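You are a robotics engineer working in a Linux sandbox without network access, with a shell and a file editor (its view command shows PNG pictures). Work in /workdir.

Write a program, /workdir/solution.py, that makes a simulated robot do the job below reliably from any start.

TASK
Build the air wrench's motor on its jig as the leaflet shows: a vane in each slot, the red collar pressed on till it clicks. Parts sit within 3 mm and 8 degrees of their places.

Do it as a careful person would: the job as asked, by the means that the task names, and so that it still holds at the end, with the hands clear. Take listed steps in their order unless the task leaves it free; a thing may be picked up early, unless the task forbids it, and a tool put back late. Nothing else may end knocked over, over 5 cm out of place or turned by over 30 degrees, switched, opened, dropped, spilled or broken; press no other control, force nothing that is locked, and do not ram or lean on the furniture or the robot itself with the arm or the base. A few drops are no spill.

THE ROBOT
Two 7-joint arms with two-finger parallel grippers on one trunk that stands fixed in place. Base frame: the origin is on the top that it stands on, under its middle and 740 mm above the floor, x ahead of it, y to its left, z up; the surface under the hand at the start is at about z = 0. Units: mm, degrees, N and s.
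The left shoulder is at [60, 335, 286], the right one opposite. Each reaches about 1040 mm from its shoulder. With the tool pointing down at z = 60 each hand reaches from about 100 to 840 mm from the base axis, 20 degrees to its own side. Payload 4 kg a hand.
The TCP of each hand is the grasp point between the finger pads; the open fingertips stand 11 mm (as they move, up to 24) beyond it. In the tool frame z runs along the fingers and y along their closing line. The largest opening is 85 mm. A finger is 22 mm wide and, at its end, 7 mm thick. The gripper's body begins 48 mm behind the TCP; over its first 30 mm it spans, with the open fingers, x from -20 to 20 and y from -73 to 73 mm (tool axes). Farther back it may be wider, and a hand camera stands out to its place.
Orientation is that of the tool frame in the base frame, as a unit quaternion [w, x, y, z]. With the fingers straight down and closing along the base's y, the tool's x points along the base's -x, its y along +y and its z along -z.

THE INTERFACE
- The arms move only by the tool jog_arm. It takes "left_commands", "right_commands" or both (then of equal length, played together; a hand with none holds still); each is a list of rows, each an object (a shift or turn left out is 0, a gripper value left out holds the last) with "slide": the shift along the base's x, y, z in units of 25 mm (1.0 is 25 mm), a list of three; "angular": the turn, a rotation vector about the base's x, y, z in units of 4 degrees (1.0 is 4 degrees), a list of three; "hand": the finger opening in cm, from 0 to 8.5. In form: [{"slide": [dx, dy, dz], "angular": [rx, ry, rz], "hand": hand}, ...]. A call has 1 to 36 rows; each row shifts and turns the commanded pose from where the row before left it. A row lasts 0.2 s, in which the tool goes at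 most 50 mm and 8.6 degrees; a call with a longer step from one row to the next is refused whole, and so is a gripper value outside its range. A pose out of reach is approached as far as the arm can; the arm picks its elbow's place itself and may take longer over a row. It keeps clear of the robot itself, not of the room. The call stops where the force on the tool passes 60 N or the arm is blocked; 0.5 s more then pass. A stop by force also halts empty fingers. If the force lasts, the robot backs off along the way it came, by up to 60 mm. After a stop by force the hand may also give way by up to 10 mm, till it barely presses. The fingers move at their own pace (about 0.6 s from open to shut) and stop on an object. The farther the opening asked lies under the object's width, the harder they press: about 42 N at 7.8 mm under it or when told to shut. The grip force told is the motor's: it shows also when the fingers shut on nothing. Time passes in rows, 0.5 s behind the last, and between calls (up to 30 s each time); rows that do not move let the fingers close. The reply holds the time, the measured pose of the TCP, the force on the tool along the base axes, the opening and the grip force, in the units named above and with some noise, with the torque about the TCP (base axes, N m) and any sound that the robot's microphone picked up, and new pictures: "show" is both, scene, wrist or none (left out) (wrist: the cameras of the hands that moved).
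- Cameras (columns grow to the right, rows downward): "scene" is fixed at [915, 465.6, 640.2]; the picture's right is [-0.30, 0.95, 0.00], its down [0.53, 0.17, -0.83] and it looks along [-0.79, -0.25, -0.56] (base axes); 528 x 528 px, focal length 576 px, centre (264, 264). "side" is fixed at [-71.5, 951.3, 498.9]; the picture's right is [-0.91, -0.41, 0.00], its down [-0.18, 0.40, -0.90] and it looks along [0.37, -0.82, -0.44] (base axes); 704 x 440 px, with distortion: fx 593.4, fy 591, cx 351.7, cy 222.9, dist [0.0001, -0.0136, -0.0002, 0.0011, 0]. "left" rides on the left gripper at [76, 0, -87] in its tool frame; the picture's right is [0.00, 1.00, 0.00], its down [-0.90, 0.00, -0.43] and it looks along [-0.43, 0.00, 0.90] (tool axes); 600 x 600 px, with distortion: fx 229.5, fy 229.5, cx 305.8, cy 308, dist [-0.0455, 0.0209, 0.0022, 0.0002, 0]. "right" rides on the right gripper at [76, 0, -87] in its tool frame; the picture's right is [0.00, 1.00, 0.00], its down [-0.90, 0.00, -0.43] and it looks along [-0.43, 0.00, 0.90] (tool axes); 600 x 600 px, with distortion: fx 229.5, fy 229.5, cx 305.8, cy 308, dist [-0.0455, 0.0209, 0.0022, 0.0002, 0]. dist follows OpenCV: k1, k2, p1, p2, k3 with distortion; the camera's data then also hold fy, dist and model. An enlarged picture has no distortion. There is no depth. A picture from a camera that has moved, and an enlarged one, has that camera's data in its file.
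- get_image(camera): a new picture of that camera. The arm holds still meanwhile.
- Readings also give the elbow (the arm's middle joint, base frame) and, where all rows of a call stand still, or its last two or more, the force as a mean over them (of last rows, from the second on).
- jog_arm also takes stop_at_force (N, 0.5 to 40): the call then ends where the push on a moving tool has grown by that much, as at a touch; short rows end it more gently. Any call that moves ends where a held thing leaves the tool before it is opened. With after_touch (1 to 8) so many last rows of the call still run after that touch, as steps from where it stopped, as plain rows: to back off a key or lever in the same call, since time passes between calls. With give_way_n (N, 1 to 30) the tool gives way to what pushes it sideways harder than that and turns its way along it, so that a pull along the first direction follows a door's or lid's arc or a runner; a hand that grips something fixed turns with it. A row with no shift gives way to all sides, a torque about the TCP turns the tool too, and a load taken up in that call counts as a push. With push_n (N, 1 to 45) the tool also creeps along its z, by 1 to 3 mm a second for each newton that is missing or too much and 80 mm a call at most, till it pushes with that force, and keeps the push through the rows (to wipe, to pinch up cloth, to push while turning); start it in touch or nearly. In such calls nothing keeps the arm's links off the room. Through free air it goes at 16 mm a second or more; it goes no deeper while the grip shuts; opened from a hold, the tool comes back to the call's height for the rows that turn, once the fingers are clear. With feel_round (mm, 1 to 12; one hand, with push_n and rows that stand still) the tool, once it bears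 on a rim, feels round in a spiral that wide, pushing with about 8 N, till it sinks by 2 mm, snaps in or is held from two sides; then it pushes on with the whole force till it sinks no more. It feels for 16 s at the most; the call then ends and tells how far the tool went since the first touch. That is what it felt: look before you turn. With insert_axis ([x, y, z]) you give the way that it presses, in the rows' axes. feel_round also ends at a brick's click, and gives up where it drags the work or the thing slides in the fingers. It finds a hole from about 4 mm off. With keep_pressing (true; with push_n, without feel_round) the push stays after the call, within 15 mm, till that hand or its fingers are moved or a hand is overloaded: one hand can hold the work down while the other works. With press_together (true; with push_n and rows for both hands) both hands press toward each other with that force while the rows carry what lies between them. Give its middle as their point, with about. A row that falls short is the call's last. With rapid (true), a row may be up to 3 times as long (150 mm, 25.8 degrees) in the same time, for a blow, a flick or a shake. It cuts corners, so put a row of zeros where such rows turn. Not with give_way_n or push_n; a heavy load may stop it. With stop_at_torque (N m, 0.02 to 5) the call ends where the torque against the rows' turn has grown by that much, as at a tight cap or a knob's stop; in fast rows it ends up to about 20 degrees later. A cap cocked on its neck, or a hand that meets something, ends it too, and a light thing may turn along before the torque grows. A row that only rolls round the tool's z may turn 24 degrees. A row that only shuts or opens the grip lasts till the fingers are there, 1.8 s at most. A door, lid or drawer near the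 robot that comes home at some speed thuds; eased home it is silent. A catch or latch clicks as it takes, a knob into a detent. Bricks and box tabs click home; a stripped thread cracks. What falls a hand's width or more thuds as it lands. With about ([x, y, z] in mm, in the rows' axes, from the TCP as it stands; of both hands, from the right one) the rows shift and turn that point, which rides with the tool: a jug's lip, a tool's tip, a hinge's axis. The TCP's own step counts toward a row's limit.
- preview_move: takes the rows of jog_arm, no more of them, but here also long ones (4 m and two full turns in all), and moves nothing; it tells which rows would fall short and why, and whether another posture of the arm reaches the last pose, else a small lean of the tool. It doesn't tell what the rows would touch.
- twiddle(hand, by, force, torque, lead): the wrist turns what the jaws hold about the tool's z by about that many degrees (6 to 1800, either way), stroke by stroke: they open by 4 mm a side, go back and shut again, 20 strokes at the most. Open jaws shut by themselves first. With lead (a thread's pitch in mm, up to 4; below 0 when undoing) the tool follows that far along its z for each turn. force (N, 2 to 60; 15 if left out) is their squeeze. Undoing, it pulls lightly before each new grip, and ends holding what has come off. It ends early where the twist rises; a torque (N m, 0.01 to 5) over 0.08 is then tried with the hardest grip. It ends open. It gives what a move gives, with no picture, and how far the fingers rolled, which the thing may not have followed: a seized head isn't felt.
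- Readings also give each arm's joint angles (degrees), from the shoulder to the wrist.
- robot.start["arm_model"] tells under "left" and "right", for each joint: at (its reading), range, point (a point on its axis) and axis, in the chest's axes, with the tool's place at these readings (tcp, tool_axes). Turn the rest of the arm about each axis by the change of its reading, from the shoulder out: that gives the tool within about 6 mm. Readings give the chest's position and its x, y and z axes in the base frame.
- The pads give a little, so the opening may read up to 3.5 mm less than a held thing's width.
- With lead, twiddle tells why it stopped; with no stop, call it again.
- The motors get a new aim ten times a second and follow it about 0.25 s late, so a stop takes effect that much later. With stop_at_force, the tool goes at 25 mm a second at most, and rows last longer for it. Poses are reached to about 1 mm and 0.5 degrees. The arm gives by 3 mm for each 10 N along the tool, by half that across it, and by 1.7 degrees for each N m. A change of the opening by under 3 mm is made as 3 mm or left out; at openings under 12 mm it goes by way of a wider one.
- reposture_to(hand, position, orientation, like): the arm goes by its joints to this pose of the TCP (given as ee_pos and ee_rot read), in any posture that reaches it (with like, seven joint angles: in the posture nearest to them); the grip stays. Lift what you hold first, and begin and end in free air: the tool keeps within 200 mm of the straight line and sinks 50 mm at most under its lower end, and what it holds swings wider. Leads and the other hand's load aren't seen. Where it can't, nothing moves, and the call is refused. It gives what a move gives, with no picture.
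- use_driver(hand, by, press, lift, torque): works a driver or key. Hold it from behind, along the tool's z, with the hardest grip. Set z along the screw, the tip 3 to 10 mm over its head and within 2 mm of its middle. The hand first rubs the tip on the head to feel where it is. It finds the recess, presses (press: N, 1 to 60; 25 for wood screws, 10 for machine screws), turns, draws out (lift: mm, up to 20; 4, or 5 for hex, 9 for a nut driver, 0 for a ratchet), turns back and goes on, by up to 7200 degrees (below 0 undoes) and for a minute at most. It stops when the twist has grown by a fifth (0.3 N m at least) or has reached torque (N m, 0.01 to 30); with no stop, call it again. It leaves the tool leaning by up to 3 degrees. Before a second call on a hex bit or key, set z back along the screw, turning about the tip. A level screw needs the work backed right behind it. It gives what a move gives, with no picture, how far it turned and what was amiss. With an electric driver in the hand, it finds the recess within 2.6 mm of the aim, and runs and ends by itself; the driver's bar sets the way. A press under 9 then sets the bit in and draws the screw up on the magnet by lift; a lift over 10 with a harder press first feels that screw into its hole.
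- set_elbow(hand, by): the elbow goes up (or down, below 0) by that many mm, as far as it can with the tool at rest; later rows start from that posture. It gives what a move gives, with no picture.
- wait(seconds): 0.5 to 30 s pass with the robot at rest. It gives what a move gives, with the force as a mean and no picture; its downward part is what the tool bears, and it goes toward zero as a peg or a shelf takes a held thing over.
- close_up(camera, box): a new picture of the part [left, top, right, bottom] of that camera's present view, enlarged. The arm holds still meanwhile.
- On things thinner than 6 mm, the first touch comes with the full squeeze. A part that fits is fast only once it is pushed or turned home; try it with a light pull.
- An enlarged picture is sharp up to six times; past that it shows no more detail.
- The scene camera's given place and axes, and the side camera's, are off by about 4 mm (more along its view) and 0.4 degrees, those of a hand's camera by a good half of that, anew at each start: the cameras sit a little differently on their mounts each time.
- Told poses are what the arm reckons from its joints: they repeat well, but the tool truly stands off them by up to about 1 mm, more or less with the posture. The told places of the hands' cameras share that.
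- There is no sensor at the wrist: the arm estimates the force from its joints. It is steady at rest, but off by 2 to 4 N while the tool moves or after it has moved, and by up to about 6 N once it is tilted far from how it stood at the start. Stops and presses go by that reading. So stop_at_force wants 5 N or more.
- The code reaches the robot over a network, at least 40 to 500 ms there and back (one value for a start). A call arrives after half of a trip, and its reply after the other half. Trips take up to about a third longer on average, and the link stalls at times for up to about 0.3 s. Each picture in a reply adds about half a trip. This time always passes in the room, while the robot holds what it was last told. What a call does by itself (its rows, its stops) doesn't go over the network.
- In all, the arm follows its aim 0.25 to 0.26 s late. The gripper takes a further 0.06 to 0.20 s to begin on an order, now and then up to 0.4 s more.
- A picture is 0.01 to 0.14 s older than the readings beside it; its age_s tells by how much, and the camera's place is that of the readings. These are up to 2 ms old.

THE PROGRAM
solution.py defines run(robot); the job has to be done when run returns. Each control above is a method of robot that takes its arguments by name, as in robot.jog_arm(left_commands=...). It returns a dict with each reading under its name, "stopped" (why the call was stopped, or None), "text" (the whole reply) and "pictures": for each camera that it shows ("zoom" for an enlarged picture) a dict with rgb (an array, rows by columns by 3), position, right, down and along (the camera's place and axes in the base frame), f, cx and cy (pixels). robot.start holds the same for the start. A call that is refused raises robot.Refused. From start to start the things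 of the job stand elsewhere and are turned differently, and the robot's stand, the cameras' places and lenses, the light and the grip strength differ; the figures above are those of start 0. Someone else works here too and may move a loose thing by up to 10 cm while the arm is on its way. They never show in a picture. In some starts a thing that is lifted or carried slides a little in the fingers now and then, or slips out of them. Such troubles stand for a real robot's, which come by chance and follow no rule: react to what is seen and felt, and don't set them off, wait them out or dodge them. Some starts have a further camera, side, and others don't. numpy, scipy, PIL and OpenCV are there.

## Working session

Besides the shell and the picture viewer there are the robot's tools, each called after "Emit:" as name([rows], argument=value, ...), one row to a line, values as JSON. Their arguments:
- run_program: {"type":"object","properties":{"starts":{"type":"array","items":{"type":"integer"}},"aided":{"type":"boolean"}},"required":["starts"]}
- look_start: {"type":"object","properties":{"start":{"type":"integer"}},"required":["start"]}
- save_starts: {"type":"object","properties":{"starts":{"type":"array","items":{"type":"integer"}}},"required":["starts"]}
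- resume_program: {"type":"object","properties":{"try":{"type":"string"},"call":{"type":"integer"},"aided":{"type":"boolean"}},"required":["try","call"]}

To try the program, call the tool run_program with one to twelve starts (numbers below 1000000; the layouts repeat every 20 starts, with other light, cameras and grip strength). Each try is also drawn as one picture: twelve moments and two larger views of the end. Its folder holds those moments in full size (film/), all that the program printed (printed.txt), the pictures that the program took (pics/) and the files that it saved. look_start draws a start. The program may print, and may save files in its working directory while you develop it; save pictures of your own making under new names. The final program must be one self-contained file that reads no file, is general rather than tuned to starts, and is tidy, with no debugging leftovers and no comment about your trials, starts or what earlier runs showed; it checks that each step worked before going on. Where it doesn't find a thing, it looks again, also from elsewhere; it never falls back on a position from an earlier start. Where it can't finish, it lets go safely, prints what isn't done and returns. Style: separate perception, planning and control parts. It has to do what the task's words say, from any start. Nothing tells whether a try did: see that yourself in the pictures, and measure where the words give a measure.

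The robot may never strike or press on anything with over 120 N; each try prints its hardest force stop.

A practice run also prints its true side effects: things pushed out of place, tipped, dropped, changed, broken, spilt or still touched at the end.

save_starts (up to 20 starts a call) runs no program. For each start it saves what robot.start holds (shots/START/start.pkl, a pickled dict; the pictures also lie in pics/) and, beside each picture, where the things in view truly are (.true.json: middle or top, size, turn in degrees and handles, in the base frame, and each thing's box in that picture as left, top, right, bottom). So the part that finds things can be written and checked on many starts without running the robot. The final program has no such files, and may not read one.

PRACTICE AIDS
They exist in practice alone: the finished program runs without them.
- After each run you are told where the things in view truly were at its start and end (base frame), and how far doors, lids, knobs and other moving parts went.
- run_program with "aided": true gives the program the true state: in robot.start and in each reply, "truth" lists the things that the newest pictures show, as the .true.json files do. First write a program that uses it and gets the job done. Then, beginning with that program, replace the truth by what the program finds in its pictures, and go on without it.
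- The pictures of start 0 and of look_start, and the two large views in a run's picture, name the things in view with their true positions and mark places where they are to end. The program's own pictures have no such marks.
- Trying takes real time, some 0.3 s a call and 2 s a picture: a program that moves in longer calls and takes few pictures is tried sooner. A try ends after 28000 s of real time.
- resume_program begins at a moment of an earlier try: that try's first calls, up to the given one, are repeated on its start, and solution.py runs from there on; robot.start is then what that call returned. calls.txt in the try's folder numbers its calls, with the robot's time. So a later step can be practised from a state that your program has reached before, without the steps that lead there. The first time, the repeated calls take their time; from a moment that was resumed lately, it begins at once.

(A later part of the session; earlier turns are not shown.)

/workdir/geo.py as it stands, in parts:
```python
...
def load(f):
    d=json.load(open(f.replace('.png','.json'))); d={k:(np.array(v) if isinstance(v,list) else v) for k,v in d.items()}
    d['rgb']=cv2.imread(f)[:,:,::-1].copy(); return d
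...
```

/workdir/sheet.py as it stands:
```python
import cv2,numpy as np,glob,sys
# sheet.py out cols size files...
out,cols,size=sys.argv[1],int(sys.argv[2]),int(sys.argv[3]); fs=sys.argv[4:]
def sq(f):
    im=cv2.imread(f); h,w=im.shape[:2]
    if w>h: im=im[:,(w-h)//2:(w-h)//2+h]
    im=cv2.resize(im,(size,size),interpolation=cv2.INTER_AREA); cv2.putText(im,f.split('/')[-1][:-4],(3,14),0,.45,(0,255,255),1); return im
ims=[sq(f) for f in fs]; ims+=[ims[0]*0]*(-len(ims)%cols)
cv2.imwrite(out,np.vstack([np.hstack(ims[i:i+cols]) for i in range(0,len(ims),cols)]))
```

```bash
cd /workdir && cat src/41_scout.py src/42_job.py
```

```text
# ======================================================================================
# Control: looking
# ======================================================================================

class Unfinished(Exception):
    """The job can't be taken any further."""


class Scout:
    """Takes the hands' cameras to where they see what the job needs to know."""

    def __init__(self, crew):
        self.crew, self.bench = crew, crew.bench
        self.last_seen = None    # where the part that went missing last was

    def survey(self):
        """Finds the jig and the leaflet, calibrates both cameras on the jig, and finds all the parts."""
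        self._get_bearings()
        for side, sense in (("left", 1), ("right", -1)):
            self._calibrate(self.crew.use(side))
            for y in (110, 330):
                self._scan_from(origin(self.bench.jig @ shift(y=sense * y)), 290, (90, 270))
        self.search(origin(self.bench.jig))

    def search(self, around):
        """Looks for all that is missing, first near the given place and then all over the bench."""
        grid = [origin(self.bench.jig @ shift(x, y)) for x in (-130, 110) for y in range(-400, 401, 160)]
        for place in [around] + sorted(grid, key=lambda place: length((place - around)[:2])):
            self._scan_from(place, 210, range(0, 360, 30))
        if self._missing():
            raise Unfinished("can't find the " + ", ".join(getattr(thing, "name", thing) for thing in self._missing()))

    def _missing(self):
        things = [name for name in ("rack", "stand") if name not in self.bench.fixtures]
        return things + [part.kind for part in self.bench.parts
                         if part.pose is None and (part.kind not in (DOWEL, VANE) or part.pocket is not None)]

    def _look(self, arm):
        """A wide picture, without the tall things that hide the bench."""
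        view = arm.camera.wide()
        view.hide([outline for shape in self.crew.obstacles(arm) for outline in shape.outlines
                   if outline[:, 2].max() > TRAVEL_HEIGHT])
        return view

    def _recognise(self, arm, hunch):
        middle, radius = hunch.shape.ball
        return recognise(arm.camera.close(middle, 2 * radius + 35), hunch, [arm.shape().at(arm.pose)])

    def _get_bearings(self):
        """Finds the jig and the leaflet. Till then the hands stay high and only draw back."""
        arms, fixtures = list(self.crew.arms.values()), self.bench.fixtures
        views, starts = [arm.camera.latest for arm in arms], [arm.pose for arm in arms]
        for x, aside in ((310, 0), (250, 120), (250, -120)):
            for arm, start in zip(arms, starts):
                arm.follow(straight(arm.aim, pointing_down([x, start[1, 3] + aside, 320], heading(start)), 35))
                views.append(self._look(arm))
            middle = np.mean([origin(start) for start in starts], axis=0)
            for hunch in hunches(Map(views, (x, middle[1]), (330, 500), 3.0), "jig", self.bench.robot):
                if "jig" not in fixtures:
                    pose = self._recognise(min(arms, key=lambda arm: apart(arm.pose, hunch.pose)), hunch)
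                    fixtures.update({} if pose is None else {"jig": pose})
            if "jig" in fixtures:
                plan = Map(views, origin(self.bench.jig @ shift(x=100)), (420, 560), 4.0, unseen=0.5)
                score, pose = plan.find(PATTERNS["leaflet"], heading(self.bench.jig) + np.arange(-20, 21, 2))[0]
                note("leaflet", score, origin(pose @ shift(x=96.5)), heading(pose))
                if score > 0.1:
                    fixtures["leaflet"] = pose
                    return
        raise Unfinished("can't find the jig and the leaflet")

    def _calibrate(self, arm):
        views, jigs = [], []
        centre = origin(self.bench.jig)
        azimuth = bearing_of(centre - arm.reach.shoulder)
        for roll in (60, 140, 220, 300)[::1 if arm.roll < 180 else -1]:
            tool = pointing_down([*centre[:2], 150], azimuth + roll) @ shift(x=-25)
            if not self._go(arm, tool):
                continue
            if not views:
                arm.camera.wide()
            view = arm.camera.close(centre + [0, 0, 20], 150)
            jig, fit = measure(view, "jig", self.bench.jig, 10, SMALL_TURNS, freedom=LOOSE)
            note("cal", origin(jig), heading(jig), fit)
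            if fit > GOOD_FIT:
                views.append(view)
                jigs.append(jig)
        if len(views) < 2:
            raise Unfinished(f"can't calibrate the {arm.side} camera")
        arm.camera.correction, self.bench.fixtures["jig"] = calibrate(views, jigs)
        note("CAL", arm.side, origin(arm.camera.correction), rotation_vector(arm.camera.correction), origin(self.bench.jig))

    def _go(self, arm, tool):
        """Travels to a pose that can be done without. Tells whether it got there."""
        try:
            if arm.reach.strain(tool) < np.inf:
                self.crew.travel(arm, tool)
                return True
        except Setback as setback:
            print(setback)
        return False

    def _scan_from(self, place, height, yaws):
        """If anything is missing, looks for it from above this place."""
        if not self._missing():
            return
        found = viewpoints(place, height, self.crew.reaches, self.bench.things(), heading(self.bench.jig) + np.array(yaws))
        for _, side, tool in sorted(found, key=lambda each: each[0] + 3 * (each[1] != self.crew.busy))[:3]:
            if self._go(self.crew.use(side), tool):
                self._scan(self.crew.arms[side])
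                return

    def _scan(self, arm):
        view = self._look(arm)
        plan = Map([view], origin(view.pose), np.full(2, 0.8 * view.pose[2, 3]))
        found = [hunch for thing in set(self._missing())
                 for hunch in hunches(plan, thing, self.bench.things(), heading(self.bench.jig))]
        note("hunches", [(getattr(h.thing, "name", h.thing)[:5] + "_" * h.lying, round(h.score, 2), *origin(h.pose)[:2].round().tolist()) for h in sorted(found, key=lambda hunch: -hunch.score) if h.score > 0.02])
        for hunch in sorted(found, key=lambda hunch: -hunch.score):
            missing = self._missing()
            if hunch.lying and any(thing in FIXTURE_SHAPES for thing in missing):
                continue    # a fixture can look like a lying part
            if hunch.score > 0.06 and hunch.thing in missing and hunch.shape.gaps(self.bench.things()).min() > -6:
                pose = self._recognise(arm, hunch)
                if pose is not None:
                    self.bench.enter(hunch.thing, pose)

    def confirm(self, arm, part):
        """From just above a loose part, measures where exactly it is."""
        kind, screens = part.kind, [arm.shape().at(arm.pose)]
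        if part.lying:
            middle, radius = part_shape(kind).at(part.pose).ball
            view = arm.camera.close(middle, 2 * radius + 20)
            pose, fit = measure_lying(view, kind, part.pose @ inverse(kind.lying), 5)
            colours = likeness(view, lying_pattern(kind), pose @ inverse(kind.lying))
        else:
            view = arm.camera.close(origin(part.pose @ shift(z=kind.height)), 2 * max(kind.bulk)[0] + 30)
            pose, fit = measure(view, kind, part.pose, 6, SMALL_TURNS if kind.period else (0,), screens)
            colours = likeness(view, PATTERNS[kind][:1], pose)
        note("confirm", origin(pose), heading(pose), "was", origin(part.pose), heading(part.pose), "fit", fit, "colours", colours)
        if fit < GOOD_FIT or colours < 0.02:
            self.last_seen, part.pose = origin(part.pose), None
            raise Setback("it isn't where it was")
        if part.pose is part.pocket:
            part.pocket = pose
        part.pose = pose

    def check_hold(self, arm):
        """Measures how the part sits in the fingers now, and gives its pose."""
        kind = arm.load.kind
        middle, radius = part_shape(kind).at(arm.pose @ arm.held).ball
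        view = arm.camera.close(middle, min(2 * radius + 25, 100))
        held, fit = measure_held(view, kind, arm.pose, arm.held, arm.opening, self.bench.motor())
        note("hold", origin(held), "moved", origin(held) - origin(arm.held), rotation_vector(held @ inverse(arm.held)), "fit", fit, "true", true_offset(kind, arm.pose @ held, arm.pose), "tilt", tilt_of(arm.pose @ held))
        if fit < GOOD_FIT:
            raise Setback("can't see how it sits in the fingers")
        arm.held = held
        return arm.pose @ held

    def _view_of_top(self, arm, thing, pose):
        edges = moved(pose, outline_of(thing).points)
        return arm.camera.close(edges.mean(axis=0), np.ptp(edges, axis=0).max() + 28)

    def sight(self, arm, mark):
        """From above the motor, measures the jig, the rotor's shaft or a part that is built in."""
        part = None if mark == "jig" else self.bench.part({"shaft": ROTOR, "plate": BRONZE}.get(mark, mark))
        expected = self.bench.jig if part is None else self.bench.seat(part)
        pose, fit = measure(self._view_of_top(arm, mark, expected), mark, expected, 6 if mark is DOWEL else 3,
                            any_turns(ROTOR) if mark is ROTOR else SMALL_TURNS,
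                            [arm.shape().at(arm.pose), *self.bench.motor(without=part)])
        note("mark", getattr(mark, "name", mark), origin(inverse(expected) @ pose), heading(inverse(expected) @ pose), "fit", fit)
        if fit < GOOD_FIT:
            raise Setback(f"can't see the {getattr(mark, 'name', mark)}")
        return pose

    def _around_motor(self, arm):
        """Takes the camera to one place above the motor after another, beginning with where it is."""
        centre = origin(self.bench.jig)
        if length((origin(arm.pose) - centre)[:2]) < 90:
            yield
        for swing, ahead in ((0, 76), (100, 20), (-100, 20)):
            yaw = bearing_of(centre - arm.reach.shoulder) + np.clip(arm.roll, 160, 200) + swing
            if self._go(arm, pointing_down([*centre[:2], 155], yaw) @ shift(x=-ahead)):
                yield

    def check_seat(self, arm, part):
        """The pose of a part that was let go into the motor, or None if it isn't to be seen there."""
        kind, seat = part.kind, self.bench.seat(part)
        for _ in self._around_motor(arm):
            view = self._view_of_top(arm, kind, seat)
            pose, fit = measure_built(view, kind, seat, [arm.shape().at(arm.pose), *self.bench.motor(without=part)])
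            colours = likeness(view, PATTERNS[kind][:1], pose)
            note("seat", origin(inverse(seat) @ pose), rotation_vector(inverse(seat) @ pose), "fit", fit, "colours", colours)
            if fit > GOOD_FIT and colours > 0.02:
                return pose
        return None


# ======================================================================================
# Control: the job
# ======================================================================================

class Job:
    TRIES = 12
    NUDGES = ((0, 0), (0, 0), (0.7, 0), (-0.7, 0), (0, 0.7), (0, -0.7))    # in the tool's x and y, after each miss
    PAST_GATE = 4.5
    LEEWAY = 1.8          # how far from its seat a part may end
    PRESSING_FORCE = 50.0
    SHAFT_GAP = 15.5      # the opening with which the fingers press beside the shaft

    def __init__(self, robot):
        self.crew = Crew(robot)
        self.bench, self.scout = self.crew.bench, Scout(self.crew)
        self.shunned, self.misses = [], Counter()    # what went wrong with the present part

    def do(self):
        self.scout.survey()
        for part in self.bench.parts:
            self.build_in(part)

    def build_in(self, part):
        self.shunned, self.misses = [], Counter()
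        for arm in self.crew.arms.values():
            arm.clicked = False
        for _ in range(self.TRIES):
            note("==", part.kind.name, part.angle, checkpoint(self))
            try:
                if not part.inserted:
                    self.bring(part)
                if part.inserted:
                    self.secure(self.crew.arms[self.crew.busy], part)
                    part.built = True
                    return
            except Setback as setback:
                print(f"{part.kind.name}: {setback}")
                note("SETBACK", setback)
                self.take_stock(part)
        raise Unfinished(f"the {part.kind.name} won't go in")

    def take_stock(self, part):
        """After a setback: if the part has left the fingers, notes where to look for it first."""
        arm = self.crew.holder()
        if arm is not None and not arm.grips(arm.load_width):
            where = arm.pose @ arm.held
            arm.load, part.pose, self.scout.last_seen = None, part.pocket, origin(where)
            part.inserted = length((origin(where) - origin(self.bench.seat(part)))[:2]) < 5
            arm.grip(arm.load_width + RELEASE_GAP)

    def bring(self, part):
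        """Takes the part into the motor or, if it can't go there as it is held, to where it can be taken better."""
        arm = self.crew.holder() or self.take(part)
        goal = self.goal_for(arm, seat_goals(self.bench, part))
        if goal is None:
            self.put_down(arm)
        else:
            self.insert(arm, goal)

    def secure(self, arm, part):
        """Presses the part home if it is a push fit, and makes sure that it sits as it should."""
        there = not part.kind.pressed or self.press_home(arm, part)
        pose = self.scout.check_seat(arm, part) if there else None
        if pose is None:
            part.inserted, part.pose, self.scout.last_seen = False, part.pocket, origin(self.bench.jig)
            raise Setback("it isn't in the motor")
        part.pose = pose
        if pose[2, 3] > part.kind.seat + self.LEEWAY or tilt_of(pose) > 3:
            part.inserted, part.pose = False, upright(origin(pose), heading(pose))
            raise Setback("it stands proud")

    def take(self, part):
        """Picks the part up, if possible so that it can go straight into the motor. Gives the arm that has it."""
        if part.pose is None:
            self.scout.search(self.scout.last_seen)
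        plan = self.plan_for(part)
        arm, width = self.crew.use(plan.side), grip_width(part.kind, part.lying)
        planned = part.pose
        self.shunned.append(plan)
        self.crew.travel(arm, hover_over(part, planned @ plan.grasp), width + APPROACH_GAP)
        if not arm.can_follow(straight(arm.aim, raised(planned @ plan.grasp, TRAVEL_HEIGHT + 5), 35)):
            raise Setback("the arm couldn't lift it from there")
        self.shunned.pop()
        self.scout.confirm(arm, part)
        tool = part.pose @ plan.grasp
        arm.glide(raised(hover_over(part, tool), 6 - HOVER))
        arm.feel_along(straight(arm.aim, raised(tool, 3), 4) + straight(raised(tool, 3), tool, 1))
        if arm.pose[2, 3] > tool[2, 3] + 1.5:
            self.shunned.append(plan)
            raise Setback("the fingers met something on their way down")
        arm.grip(0)
        if not arm.grips(width):
            arm.grip(width + APPROACH_GAP)
            raise Setback("the fingers didn't close on it")
        arm.load, arm.held, arm.load_width = part, inverse(plan.grasp), width
        arm.held[[0, 2], 3] = (inverse(arm.pose) @ part.pose)[[0, 2], 3]
        note("ref", reference(self, arm))
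        arm.rise(part_shape(part.kind).at(part.pose).points[:, 2].min() + 20)
        return arm

    def plan_for(self, part):
        def allowed(plan):
            return not any(plan.side == other.side and angle_between(plan.grasp, other.grasp) < 25 for other in self.shunned)

        crew = self.crew
        for goals in ([] if part.lying else [seat_goals]) + [lambda *given: resting_goals(*given, crew.reaches)]:
            plan = next(filter(allowed, transfers(self.bench, part, goals(self.bench, part), crew.reaches, crew.busy)), None)
            if plan is not None:
                note("plan", plan.side, round(plan.cost, 1), "lean", round(180 - tilt_of(plan.grasp)), "goal", origin(plan.goal))
                return plan
        raise Unfinished(f"there is no way to take the {part.kind.name}")

    def goal_for(self, arm, goals):
        """The best of the goals for the part as it sits in the fingers, or None."""
        arm.load.pose = arm.pose @ arm.held
        plans = transfers(self.bench, arm.load, goals, {arm.side: arm.reach}, arm.side, (arm.held, arm.load_width))
        return plans[0].goal if plans else None

    def put_down(self, arm):
        """Stands the part on the bench or in its pocket, to be taken anew."""
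        part = arm.load
        self.scout.check_hold(arm)
        goal = self.goal_for(arm, resting_goals(self.bench, part, self.crew.reaches))
        if goal is None:
            raise Unfinished(f"there is no place to put the {part.kind.name} down")
        self.crew.travel(arm, raised(goal, 30) @ inverse(arm.held))
        self.scout.check_hold(arm)
        mouth = {VANE: RACK_TOP, DOWEL: STAND_TOP}.get(part.kind, 0.0)
        self.pass_gate(arm, "rest", raised(goal, mouth - goal[2, 3]), goal[2, 3])
        self.set_down(arm, goal, 1.5)
        self.shunned = []

    def insert(self, arm, goal):
        """Takes the part in the fingers down into the motor and lets it go."""
        part, kind = arm.load, arm.load.kind
        self.crew.travel(arm, lookout(self.bench, arm.reach, kind, goal, arm.held))
        self.scout.check_hold(arm)
        goal = self.goal_for(arm, seat_goals(self.bench, part))
        if goal is None:
            raise Setback("it has slid too far in the fingers")
        way = gates(self.bench, part, goal, {mark: self.scout.sight(arm, mark) for mark in MARKS[kind]})
        arm.glide(raised(way[0], (arm.aim @ arm.held)[2, 3] - way[0][2, 3]) @ inverse(arm.held), 20)
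        for number, gate in enumerate(way):
            self.pass_gate(arm, number, gate, goal[2, 3])
        last = raised(way[-1], goal[2, 3] - way[-1][2, 3])
        self.set_down(arm, last, 1.5 if goal[2, 3] < kind.seat + 1 else 0.0, tight=kind.pressed)
        part.inserted = True

    def lower(self, arm, pose, force=Arm.TOUCH):
        """Takes the part in the fingers down to this pose, unless it touches."""
        tool = pose @ inverse(arm.held)
        if arm.aim[2, 3] > tool[2, 3] + 0.3:
            sideways = length((origin(tool) - origin(arm.aim))[:2])
            near = blend(tool, arm.aim, min(1.0, 3.0 / apart(tool, arm.aim)))
            arm.feel_along(straight(arm.aim, near, 1.5 if sideways > 1.5 else 4) + straight(near, tool, 0.8), force)

    def pass_gate(self, arm, name, gate, lowest):
        """Takes the part through one narrow place, and makes sure that it is through."""
        nudge = self.NUDGES[self.misses[name] % len(self.NUDGES)]
        gate = shift(*(nudge[0] * direction(heading(arm.aim) + 180) + nudge[1] * direction(heading(arm.aim) + 90))) @ gate
        above, last = (arm.aim @ arm.held)[2, 3] - gate[2, 3], gate[2, 3] - lowest < self.PAST_GATE
        # It lines up early, for the dowel is loose in its hole and easiest to set upright from high up.
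        for height in [above - 8] * int(above > 13) + [2] + [-self.PAST_GATE] * (not last):
            self.lower(arm, raised(gate, height))
        if not last and self.highest_edge(arm) > gate[2, 3] - 1.8:
            self.misses[name] += 1
            self.draw_out(arm)
            raise Setback("it didn't go in")

    def highest_edge(self, arm):
        """The height of the held part's underside. A wide one swings in the fingers before anything is felt."""
        if arm.load.kind.period != 360:
            return (arm.pose @ arm.held)[2, 3]
        pose = self.scout.check_hold(arm)
        return pose[2, 3] + PIN_OFFSET * np.sin(np.radians(tilt_of(pose)))

    def set_down(self, arm, pose, beyond, tight=False):
        """Lowers the part to this pose, or up to beyond it till it touches, and lets it go.

        A tight part is only started, as far as a light push takes it.
        """
        self.lower(arm, raised(pose, -beyond), 2 * Arm.TOUCH if tight else Arm.TOUCH)
        note("lowered", origin(arm.pose @ arm.held), origin(pose))
        if not tight and self.highest_edge(arm) > pose[2, 3] + 1.5:
            arm.feel_round()
            note("felt", origin(arm.pose @ arm.held), origin(pose))
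            if self.highest_edge(arm) > pose[2, 3] + 1.5:
                self.misses["seat"] += 1
                self.draw_out(arm)
                raise Setback("it sticks on its way down")
        self.let_go(arm, pose)

    def let_go(self, arm, pose):
        arm.load.pose, arm.load = pose, None
        arm.grip(arm.load_width + RELEASE_GAP)
        arm.rise(TRAVEL_HEIGHT)

    def draw_out(self, arm):
        """Sets the part upright and lifts it clear."""
        pose = arm.aim @ arm.held
        level = upright(origin(pose) + [0, 0, 3], heading(pose))
        arm.follow(straight(arm.aim, level @ inverse(arm.held), 1))
        arm.rise(TRAVEL_HEIGHT - 6)

    def press_home(self, arm, part):
        """Presses a part down to its seat with the fingertips. Tells whether they found anything to press."""
        kind = part.kind
        opening = 0.0 if kind is DOWEL else self.SHAFT_GAP
        home = pressing_pose(self.bench, part, opening, arm.reach, arm.aim @ turn(z=70 * self.misses["press"]))
        self.crew.travel(arm, raised(home, TRAVEL_HEIGHT - kind.top), opening)
        if kind is not DOWEL:
            home[:2, 3] = self.scout.sight(arm, "shaft")[:2, 3]
        arm.glide(raised(home, TRAVEL_HEIGHT - 4 - kind.top))
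        touched = not arm.feel_along(straight(arm.aim, raised(home, -3), 1.5))
        note("touch", arm.pose[2, 3] - home[2, 3])
        lowest = home[2, 3] - 3
        proud = arm.press(self.PRESSING_FORCE, lowest, lowest if kind is COLLAR else home[2, 3] + 1) - home[2, 3] if touched else -3
        note("pressed", proud, arm.clicked)
        arm.rise(TRAVEL_HEIGHT)
        if proud > self.LEEWAY or (kind is COLLAR and touched and not arm.clicked):
            self.misses["press"] += 1
            raise Setback("it isn't home yet")
        return proud > -3

    def clear(self):
        """Takes the hands away, after putting down what they still hold."""
        arm = self.crew.holder()
        if arm is not None:
            try:
                self.put_down(arm)
            except (Setback, Unfinished) as reason:
                print(f"Setting it down where it is: {reason}.")
        if arm is not None and arm.load is not None:
            arm.feel_along(straight(arm.aim, raised(arm.aim, -arm.shape().at(arm.aim).points[:, 2].min()), 4))
            self.let_go(arm, arm.pose @ arm.held)
        for arm in self.crew.arms.values():
            if not arm.parked:
                self.crew.park(arm)


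def run(robot):
    job = Job(robot)
    for step in (job.do, job.clear):
        try:
            step()
        except (Unfinished, Setback, robot.Refused) as reason:
            print(f"Stopped: {reason}.")
    left = [part.kind.name for part in job.bench.parts if not part.built]
    print("Not built in: " + ", ".join(left) + "." if left else "The motor is built.")
```

```bash
cd /workdir && cat dev/spy.py dev/slip.py dev/tools.py build.py res.sh dev/ed.py dev/brief.sh dev/show.sh
```

```text
import os as _os, json as _json, pickle as _pickle, glob as _glob, time as _time
np.set_printoptions(precision=2, suppress=True, linewidth=200)
_LOG = open("log.txt", "a")
def say(*a):
    print(*[round(float(x), 2) if isinstance(x, (float, np.floating)) else x for x in a], file=_LOG, flush=True)
note = say
_SPY = [None]
def checkpoint(job):
    spy = _SPY[0]
    state = dict(fixtures=job.bench.fixtures, parts=[(p.pose, p.pocket, p.built, p.inserted) for p in job.bench.parts], busy=job.crew.busy, last_seen=job.scout.last_seen,
                 start={k: v for k, v in spy.start.items() if k != "truth"}, arms={})
    for side, arm in job.crew.arms.items():
        d = {k: v for k, v in arm.__dict__.items() if k not in ("robot", "camera", "reach", "load")}
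        state["arms"][side] = (d, None if arm.load is None else job.bench.parts.index(arm.load), arm.camera.correction, arm.camera.latest.mat)
    if spy.saved_start: state["start"] = spy.saved_start
    else:
        import os; _pickle.dump(state["start"], open("start.pkl", "wb")); state["start"] = spy.saved_start = os.path.abspath("start.pkl")
    _pickle.dump(state, open(f"state_{spy.n:04d}.pkl", "wb"))
    jig = job.bench.jig
    near = " ".join("%s(%.0f,%.0f,%.0f y%.0f t%.0f)" % (t['name'].split()[-1][:3] if 'plate' not in t['name'] else t['name'][:3], *moved(inverse(jig), t['centre']), wrapped(t['yaw'] + 90 - heading(jig)), t['tilt']) for t in getattr(spy, "last_truth", []) if np.hypot(*(np.array(t['centre']) - origin(jig))[:2]) < 40)
    return f"@{spy.n} cpu {_time.process_time():.0f} {near}"
def revive(robot, folder, call):
    state = _pickle.load(open(_glob.glob(f"/workdir/runs/{folder}*")[0] + f"/state_{call:04d}.pkl", "rb"))
    robot.start = _pickle.load(open(state["start"], "rb")); robot.n = call; robot.saved_start = state["start"]
    job = Job(robot); job.bench.fixtures = state["fixtures"]; job.crew.busy = state["busy"]; job.scout.last_seen = state["last_seen"]
    for p, s in zip(job.bench.parts, state["parts"]): p.pose, p.pocket, p.built, p.inserted = (*s, s[2])[:4]
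    for side, (d, load, correction, mat) in state["arms"].items():
        arm = job.crew.arms[side]; arm.__dict__.update(d); arm.load = None if load is None else job.bench.parts[load]
        arm.camera.correction = correction; arm.camera.latest.mat = mat
    return job
class Spy:
    def __init__(self, robot):
        self._r, self.start, self.n, self.saved_start = robot, robot.start, 0, None
        self.Refused = robot.Refused
        self.note(robot.start); _SPY[0] = self
    def note(self, reply):
        if reply.get("truth"):
            self.last_truth = reply["truth"]["things"] if isinstance(reply["truth"], dict) else reply["truth"]
    def __getattr__(self, name):
        def call(**kw):
            try: reply = getattr(self._r, name)(**kw)
            except self.Refused as e: say("  REFUSED", name, e); raise
            self.n += 1
            self.note(reply)
            for cam, p in (reply.get("pictures") or {}).items(): p["file"] = _os.path.abspath(max(_glob.glob(f"pics/*_{cam}.png"), key=lambda f: int(f[5:].split("_")[0])))
            side = "left" if "left_commands" in kw else "right"
            if name == "jog_arm":
                rows = kw[f"{side}_commands"]
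                extra = [l for l in reply["text"].split("\n") if not l.startswith(("stopped", "left_", "right_", "t:", "chest", "left joints", "right joints"))]
                say(f"  #{self.n} t{reply['t']} {side[0]} n{len(rows)}", {k: v for k, v in kw.items() if "commands" not in k} or "", rows[0].get("hand", ""),
                    reply[f"{side}_ee_pos"], "F", reply[f"{side}_wrist_force"], "g", reply[f"{side}_grasp_force"], "w", reply[f"{side}_gripper_width"],
                    "q", np.round(reply[f"{side}_joint angles"]).astype(int).tolist(), (reply["stopped"] or "").replace("the force on the tool changed by as much as was asked; the commanded pose now lies on the row's line, as far along as the tool got","TOUCH"), extra or "")
            elif name == "preview_move":
                say(f"  #{self.n} preview", reply["text"][:300]) if "fall short" in reply["text"] else 0
            elif "hand" in kw:
                h=kw["hand"]; say(f"  #{self.n} t{reply['t']} {name}", kw.get("by",""), reply[f"{h}_ee_pos"], "q", np.round(reply[f"{h}_joint angles"]).astype(int).tolist(), reply["stopped"] or "")
            else:
                say(f"  #{self.n} {name}", sorted(_glob.glob("pics/*.png"))[-1:])
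            return reply
        return call
_plain_run = run
def run(robot):
    _plain_run(Spy(robot))

def true_offset(kind, pose, tool):
    """true middle minus measured middle, in tool axes, and the true tilt"""
    middle = origin(pose @ shift(z=kind.height / 2))
    found = [t for t in getattr(_SPY[0], "last_truth", []) if kind.name.split()[0] in t["name"] and not (kind is ROTOR and "bearing" in t["name"])]
    if not found: return None
    t = min(found, key=lambda t: length(t["centre"] - middle))
    return np.round((t["centre"] - middle) @ tool[:3, :3], 1).tolist(), t["tilt"]


def reference(job, arm):
    kind = arm.load.kind
    if kind in (VANE, DOWEL): return None
    middle, radius = part_shape(kind).at(arm.pose @ arm.held).ball
    held, fit = measure_held(arm.camera.close(middle, min(2 * radius + 25, 100)), kind, arm.pose, arm.held, arm.opening)
    return origin(held) - origin(arm.held), rotation_vector(held @ inverse(arm.held)), round(float(fit), 2)

_view_init = View.__init__
def _init(self, picture, correction, mat=None):
    _view_init(self, picture, correction, mat); self.source = (picture.get("file"), correction, self.mat)
View.__init__ = _init
def _plain(x):
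    if isinstance(x, View): return ("view", *x.source)
    if isinstance(x, Kind): return ("kind", x.name)
    if isinstance(x, Shape): return ("shape", x.frames, x.halves, x.rounds)
    if isinstance(x, Hunch): return ("hunch", _plain(x.thing), x.pose, x.lying, x.score)
    if isinstance(x, list): return [_plain(each) for each in x]
    return x
_REC = open("fits.pkl", "ab"); _DEPTH = [0]
def _recorded(function):
    def call(*args):
        _DEPTH[0] += 1
        try: result = function(*args)
        finally: _DEPTH[0] -= 1
        if not _DEPTH[0]:
            _pickle.dump((function.__name__, _SPY[0].n, [_plain(a) for a in args], result, getattr(_SPY[0], "last_truth", None)), _REC); _REC.flush()
        return result
    return call
measure_held, measure_built, measure_lying, recognise = map(_recorded, (measure_held, measure_built, measure_lying, recognise))
_measure = measure
def _measure5(view, thing, guess, reach, turns, screens, freedom): return _measure(view, thing, guess, reach, turns, screens, freedom)
_measure5.__name__ = "measure"
_measure5 = _recorded(_measure5)
def measure(view, thing, guess, reach, turns, screens=(), freedom=FLAT): return _measure5(view, thing, guess, reach, turns, screens, freedom)


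_SLIP = dict(left=None, plan=[])
_plain_jog, _plain_take = Arm.jog, Job.take
def _take(self, part):
    arm = _plain_take(self, part)
    _SLIP["left"] = _SLIP["plan"].pop(0) if _SLIP["plan"] else None
    return arm
def _jog(self, poses, opening=None, **options):
    """practice only: lets go when the load's path has come within so many mm of the end of its way"""
    if self.load is not None and _SLIP["left"] is not None:
        seat = _SLIP["job"].bench.seat(self.load)
        where, amount = _SLIP["left"]
        for k, pose in enumerate(poses):
            p = origin(pose @ self.held); off = length((p - origin(seat))[:2])
            if (where == "far" and off < amount and p[2] > 100) or (where == "over" and off < 3 and p[2] < amount) or (where == "up" and p[2] > amount):
                _SLIP["left"] = None
                load, self.load = self.load, None
                _plain_jog(self, poses[:k + 1], opening, **options)
                _plain_jog(self, [self.aim], self.opening + 4); _plain_jog(self, [self.aim], 0)
                self.load = load
                self.robot.get_image(camera="scene"); a = self.robot.last_truth; self.robot.get_image(camera=self.side)
                jig = _SLIP["job"].bench.jig
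                seen = {tuple(t["centre"]): t for t in a + self.robot.last_truth if load.kind.name.split()[0] in t["name"]}
                note("== INJECTED", load.kind.name, where, amount, "from", moved(inverse(jig), p).round(), "->", [(moved(inverse(jig), c).round().astype(int).tolist(), t["tilt"]) for c, t in seen.items() if not (abs(c[2] - 30) < 1.5 and t["tilt"] < 5)])
                raise Setback("it slipped out of the fingers")
    return _plain_jog(self, poses, opening, **options)
Arm.jog, Job.take = _jog, _take
import sys,json,glob,time; sys.path.insert(0,'/workdir')
from lib import *
np.set_printoptions(precision=2,suppress=True,linewidth=170)
def pic(f):
    d=json.load(open(f.replace('.png','.json'))); d['rgb']=cv2.imread(f)[:,:,::-1].copy(); return d
def draw(view,outline,pose,im=None,col=(0,255,0)):
    im=view.rgb[:,:,::-1].copy() if im is None else im
    for p in outline.in_picture(view,pose)[0]: cv2.circle(im,tuple(np.round((p-.5)*8).astype(int)),8,col,-1,cv2.LINE_AA,3)
    return im
def sheet(ims,cols,size=400,out='/workdir/v/a.png'):
    ims=[cv2.resize(i,(size,size),interpolation=cv2.INTER_AREA) for i in ims]; ims+=[ims[0]*0]*(-len(ims)%cols)
    cv2.imwrite(out,np.vstack([np.hstack(ims[i:i+cols]) for i in range(0,len(ims),cols)]))
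def truth(s):
    T={}
    for f in glob.glob(f'/workdir/shots/{s%20}/pics/*.true.json'):
        for t in json.load(open(f))['things']: T[t['name']]=t
    d=T['long dowel']; jig=upright([*d['centre'][:2],0],d['yaw']+90)@shift(-70,-150)
    return T,jig
def ortho(v,P,z,half,res=.2):
    gx=np.arange(-half[0],half[0],res)+res/2; gy=np.arange(-half[1],half[1],res)+res/2
    X,Y=np.meshgrid(gx,gy); pts=moved(P,np.dstack([X,Y,X*0+z]))
    return View.sample(v.rgb,v.project(pts))[:,:,::-1].copy()
def shapefit(views,poses,build,p0,names,free=(0,1,5),win=(.9,.5,.35),show=None):
    """joint fit of shape parameters and per-view pose"""
    n=len(p0); k=len(free); x=np.r_[p0,np.zeros(k*len(views))]
    def P(x,i):
        m=np.zeros(6); m[list(free)]=x[n+k*i:n+k*i+k]; return poses[i]@screw(m)
    for w in win:
        E=[]
        for i,v in enumerate(views):
            o=build(*x[:n]); px,nm=o.in_picture(v,P(x,i)); sc=v.pixels_per_mm(moved(P(x,i),o.points[0])); off,wt=edge_offsets(v,px,nm,max(2,w*sc)); E.append((px+off[:,None]*nm,nm,wt,sc))
        def err(x):
            o=build(*x[:n]); return np.concatenate([((v.project(moved(P(x,i),o.points))-e[0])*e[1]).sum(1)*e[2]/e[3]/.08 for i,(v,e) in enumerate(zip(views,E))]+[(x-np.r_[p0,np.zeros(k*len(views))])/2])
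        x=least_squares(err,x,loss='cauchy').x
    print(dict(zip(names.split(),np.round(x[:n],2).tolist()))); o=build(*x[:n])
    for i,v in enumerate(views): print('  ',origin(P(x,i)),round(heading(P(x,i)),1),round(support(v,o,P(x,i),.25),2))
    return [draw(v,o,P(x,i)) for i,v in enumerate(views)]
import pickle
def at_state(run,call,side,picture):
    """view, tool pose, state for a picture taken after this checkpoint"""
    folder=glob.glob(f'/workdir/runs/{run}*')[0]
    st=pickle.load(open(f'{folder}/state_{call:04d}.pkl','rb')); d,load,corr,mat=st['arms'][side]
    v=View(pic(f'{folder}/pics/{picture:03d}_zoom.png'),corr,mat)
    class R: pass
    r=R(); r.start=pickle.load(open(st['start'],'rb')); arm=Arm(r,side)
    return v,v.told@inverse(arm.camera.mount),st
def crop(im,view,point,half,size=600):
    c=view.project(np.array(point)); h=half*view.pixels_per_mm(point); s=size/(2*h)
    return cv2.warpAffine(im,np.array([[s,0,size/2-s*(c[0]-.5)],[0,s,size/2-s*(c[1]-.5)]]),(size,size),flags=cv2.INTER_CUBIC)
def big(view,items,point,half,size=600,gamma=1):
    """enlarged crop with outlines drawn afterwards; items = (outline,pose,colour)"""
    im=(255*(view.rgb[:,:,::-1]/255.)**gamma).astype(np.uint8)
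    im=crop(im,view,point,half,size); c=view.project(np.array(point)); s=size/(2*half*view.pixels_per_mm(point))
    for o,pose,col in items:
        for p in o.in_picture(view,pose)[0]: cv2.circle(im,tuple(np.round(((p-c)*s+size/2)*8).astype(int)),12,col,-1,cv2.LINE_AA,3)
    return im

KINDS={k.name:k for k in (DOWEL,BRONZE,ROTOR,CYLINDER,VANE,ALLOY,BEARING,COLLAR)}
def _real(x):
    if isinstance(x,list): return [_real(e) for e in x]
    if isinstance(x,tuple) and x and isinstance(x[0],str):
        if x[0]=='view': v=View(pic(x[1]),x[2],x[3]); v.file=x[1]; return v
        if x[0]=='kind': return KINDS[x[1]]
        if x[0]=='shape': return Shape(x[1],x[2],x[3],[np.zeros((1,3))])
        if x[0]=='hunch': return Hunch(_real(x[1]),*x[2:])
    if isinstance(x,tuple) and x==LOOSE: return LOOSE
    return x
def fits(runs,fn=None,thing=None):
    """recorded perception calls: (run, call, name, args, result, truth)"""
    for f in sorted(glob.glob(f'/workdir/runs/{runs}*/fits.pkl')):
        with open(f,'rb') as s:
            while True:
                try: name,n,args,res,tr=pickle.load(s)
                except EOFError: break
                t=args[1][1] if args[1][0]=='hunch' else args[1]; t=t if isinstance(t,str) else t[1]
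                if (fn is None or name==fn) and (thing is None or t.startswith(thing)): yield f.split('/')[-2],n,name,_real(args),res,tr
"""build.py            -> clean solution.py ; build.py spy [x] -> with logging and dev hooks"""
import glob,sys,re
text=''.join(open(f).read() for f in sorted(glob.glob('/workdir/src/*.py')))
open('/workdir/lib.py','w').write(text+'\n\ndef note(*a): print(*a) if VERBOSE[0] else 0\nVERBOSE=[0]\ndef checkpoint(j): return 0\ndef true_offset(*a): return 0\ndef reference(*a): return 0\n')
if len(sys.argv)==1: text=re.sub(r'(?m)^ +note\(.*\n','',text)
for extra in sys.argv[1:]: text+='\n\n'+open(f'/workdir/dev/{extra}.py').read()
compile(text,'solution.py','exec'); open('/workdir/solution.py','w').write(text)
#!/bin/bash
# res.sh RUN CALL [parts]
cd /workdir; sed -e "s/folder, call = .*/folder, call = '$1', $2/" -e "s/STOP_AFTER/${3:-99}/g" dev/resume.py > dev/r_.py; python3 build.py spy r_
def sub(f,a,b,n=1):
    f='/workdir/'+f; s=open(f).read(); assert a in s,(f,a); open(f,'w').write(s.replace(a,b,n))
def between(f,start,end,new):
    f='/workdir/'+f; s=open(f).read(); a=s.index(start); b=s.index(end,a) if end else len(s); open(f,'w').write(s[:a]+new+s[b:])
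#!/bin/bash
# brief.sh run [from]: log without plain moves
W=${W:-200} /workdir/dev/show.sh "$@" | sed 's/ q \[[^]]*\]//; s/  */ /g; s/\[ /[/g; s/ \]/]/g' | grep -v '^ #.* w [0-9.]* $\|set_elbow\|reposture_to\|^hunches\|^cal '
#!/bin/bash
# show.sh run [from-pattern]  compact log
f=$(ls -d /workdir/runs/$1* | head -1)/log.txt
sed -n "/${2:-.}/,\$p" $f | grep -v 'close_up\|get_image' | sed 's/, /,/g' | cut -c1-${W:-220}
```

```bash
cd /workdir && cp -r src dev/old/src_mid && python3 - <<'E'
import json,glob,numpy as np
for s in range(20):
    T={}
    for f in glob.glob(f'shots/{s}/pics/*.true.json'):
        for t in json.load(open(f))['things']: T[t['name']]=t
    if s==0:
        for k,t in T.items(): print(k,{a:b for a,b in t.items() if a not in('name','box')})
    print(s,[k for k in T if not any(w in k for w in('vane','plate','rotor','cylinder','bearing','collar','dowel'))])
E
ls shots/4/pics; cat dev/resume.py dev/x_slip.py
```

```text
long dowel {'centre': [365.0, 410.0, 54.0], 'size': [5.0, 5.0, 92.0], 'yaw': -90.0, 'tilt': 0, 'foot_top_z': [8.0, 100.0]}
bronze end plate {'centre': [252.0, 486.0, 8.0], 'size': [58.0, 58.0, 15.0], 'yaw': 124.0, 'tilt': 0, 'foot_top_z': [0.0, 15.0]}
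slotted rotor {'centre': [296.0, 549.0, 40.0], 'size': [33.0, 33.0, 80.0], 'yaw': -134.0, 'tilt': 0, 'foot_top_z': [0.0, 80.0]}
motor cylinder {'centre': [403.0, 177.0, 24.0], 'size': [58.0, 58.0, 47.0], 'yaw': 111.0, 'tilt': 0, 'foot_top_z': [0.0, 47.0]}
fibre vane {'centre': [250.0, -10.0, 30.0], 'size': [10.0, 3.0, 43.0], 'yaw': -90.0, 'tilt': 0, 'foot_top_z': [8.0, 51.0]}
alloy end plate {'centre': [368.0, -44.0, 6.0], 'size': [58.0, 58.0, 12.0], 'yaw': -114.0, 'tilt': 0, 'foot_top_z': [0.0, 12.0]}
rotor bearing {'centre': [185.0, 331.0, 4.0], 'size': [28.0, 28.0, 8.0], 'yaw': -110.0, 'tilt': 0, 'foot_top_z': [0.0, 8.0]}
snap collar {'centre': [150.0, -83.0, 5.0], 'size': [22.0, 22.0, 9.0], 'yaw': -5.0, 'tilt': 0, 'foot_top_z': [0.0, 9.0]}
leaflet {'centre': [575.0, 249.0, 133.0], 'size': [420.0, 193.0, 265.0], 'yaw': -84.0, 'tilt': 0, 'foot_top_z': [0.0, 265.0]}
0 ['leaflet']
1 ['leaflet']
2 ['leaflet', 'tool oil tin']
3 ['leaflet', 'tool oil tin']
4 ['leaflet', 'tool oil tin']
5 ['leaflet', 'tool oil tin']
6 ['leaflet']
7 ['leaflet']
8 ['leaflet']
9 ['leaflet', 'tool oil tin']
10 ['leaflet']
11 ['leaflet', 'tool oil tin']
12 ['leaflet']
13 ['leaflet']
14 ['leaflet', 'tool oil tin']
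15 ['leaflet', 'tool oil tin']
16 ['leaflet', 'tool oil tin']
17 ['leaflet', 'tool oil tin']
18 ['leaflet']
19 ['leaflet', 'tool oil tin']
000_left.json
000_left.png
000_left.true.json
000_right.json
000_right.png
000_right.true.json
000_scene.json
000_scene.png
000_scene.true.json
000_side.json
000_side.png
000_side.true.json
def run(robot):
    folder, call = open("/workdir/dev/at.txt").read().split()
    job = revive(Spy(robot), folder, int(call))
    job.scout.survey = lambda: None
    todo = [p for p in job.bench.parts if not p.built]
    try:
        for part in todo[:STOP_AFTER]:
            job.build_in(part)
        if STOP_AFTER >= len(todo): job.clear()
    except (Unfinished, Setback) as reason: print("Stopped", reason)

def run(robot):
    spy = Spy(robot)
    job = revive(spy, "025_start4", CALL)
    def true_z(arm, kind):
        spy.get_image(camera=arm.side)
        t = next(t for t in spy.last_truth if kind.name.split()[0] in t["name"] and not (kind is ROTOR and "bearing" in t["name"]))
        return round(float(arm.pose[2, 3] + 1e-9 - t["centre"][2]), 1), t["tilt"]
    for kind, n in ((ALLOY, 8), (CYLINDER, 6), (ROTOR, 6), (DOWEL, 6)):
        part = job.bench.part(kind)
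        plan = job.plan_for(part)
        for k in range(n):
            try:
                job.plan_for, keep = (lambda part: plan), job.plan_for
                try: arm = job.take(part)
                finally: job.plan_for = keep
                home, goal = arm.aim, part.pose
                up = raised(home, 25 if kind is not DOWEL else 90)
                zs = [true_z(arm, kind)]
                arm.follow(straight(arm.aim, up, 30) + sum([straight(a, b, 35) for a, b in zip([up] + [shift(x=d) @ up for d in (-60, 60, -60, 60)], [shift(x=d) @ up for d in (-60, 60, -60, 60, 0)])], []))
                zs.append(true_z(arm, kind))
                arm.glide(home); zs.append(true_z(arm, kind))
                note("== lift", kind.name, zs)
                job.lower(arm, raised(goal, -1.5))
                arm.load = None; arm.grip(arm.load_width + 12)
                job.crew.travel, keep2 = (lambda arm, tool, opening=None: arm.follow(straight(arm.aim, tool, 12), opening)), job.crew.__dict__.get("travel")
            except Setback as s:
                note("== lift", kind.name, "SETBACK", s); arm = job.crew.arms[job.crew.busy]; arm.load = None; arm.grip(85)
        job.crew.__dict__.pop("travel", None); arm.rise(130)
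```

```bash
cd /workdir && python3 sheet.py v/a.png 5 400 $(for s in $(seq 0 19); do echo shots/$s/pics/*scene.png; done) && echo ok
```

```text
ok
```

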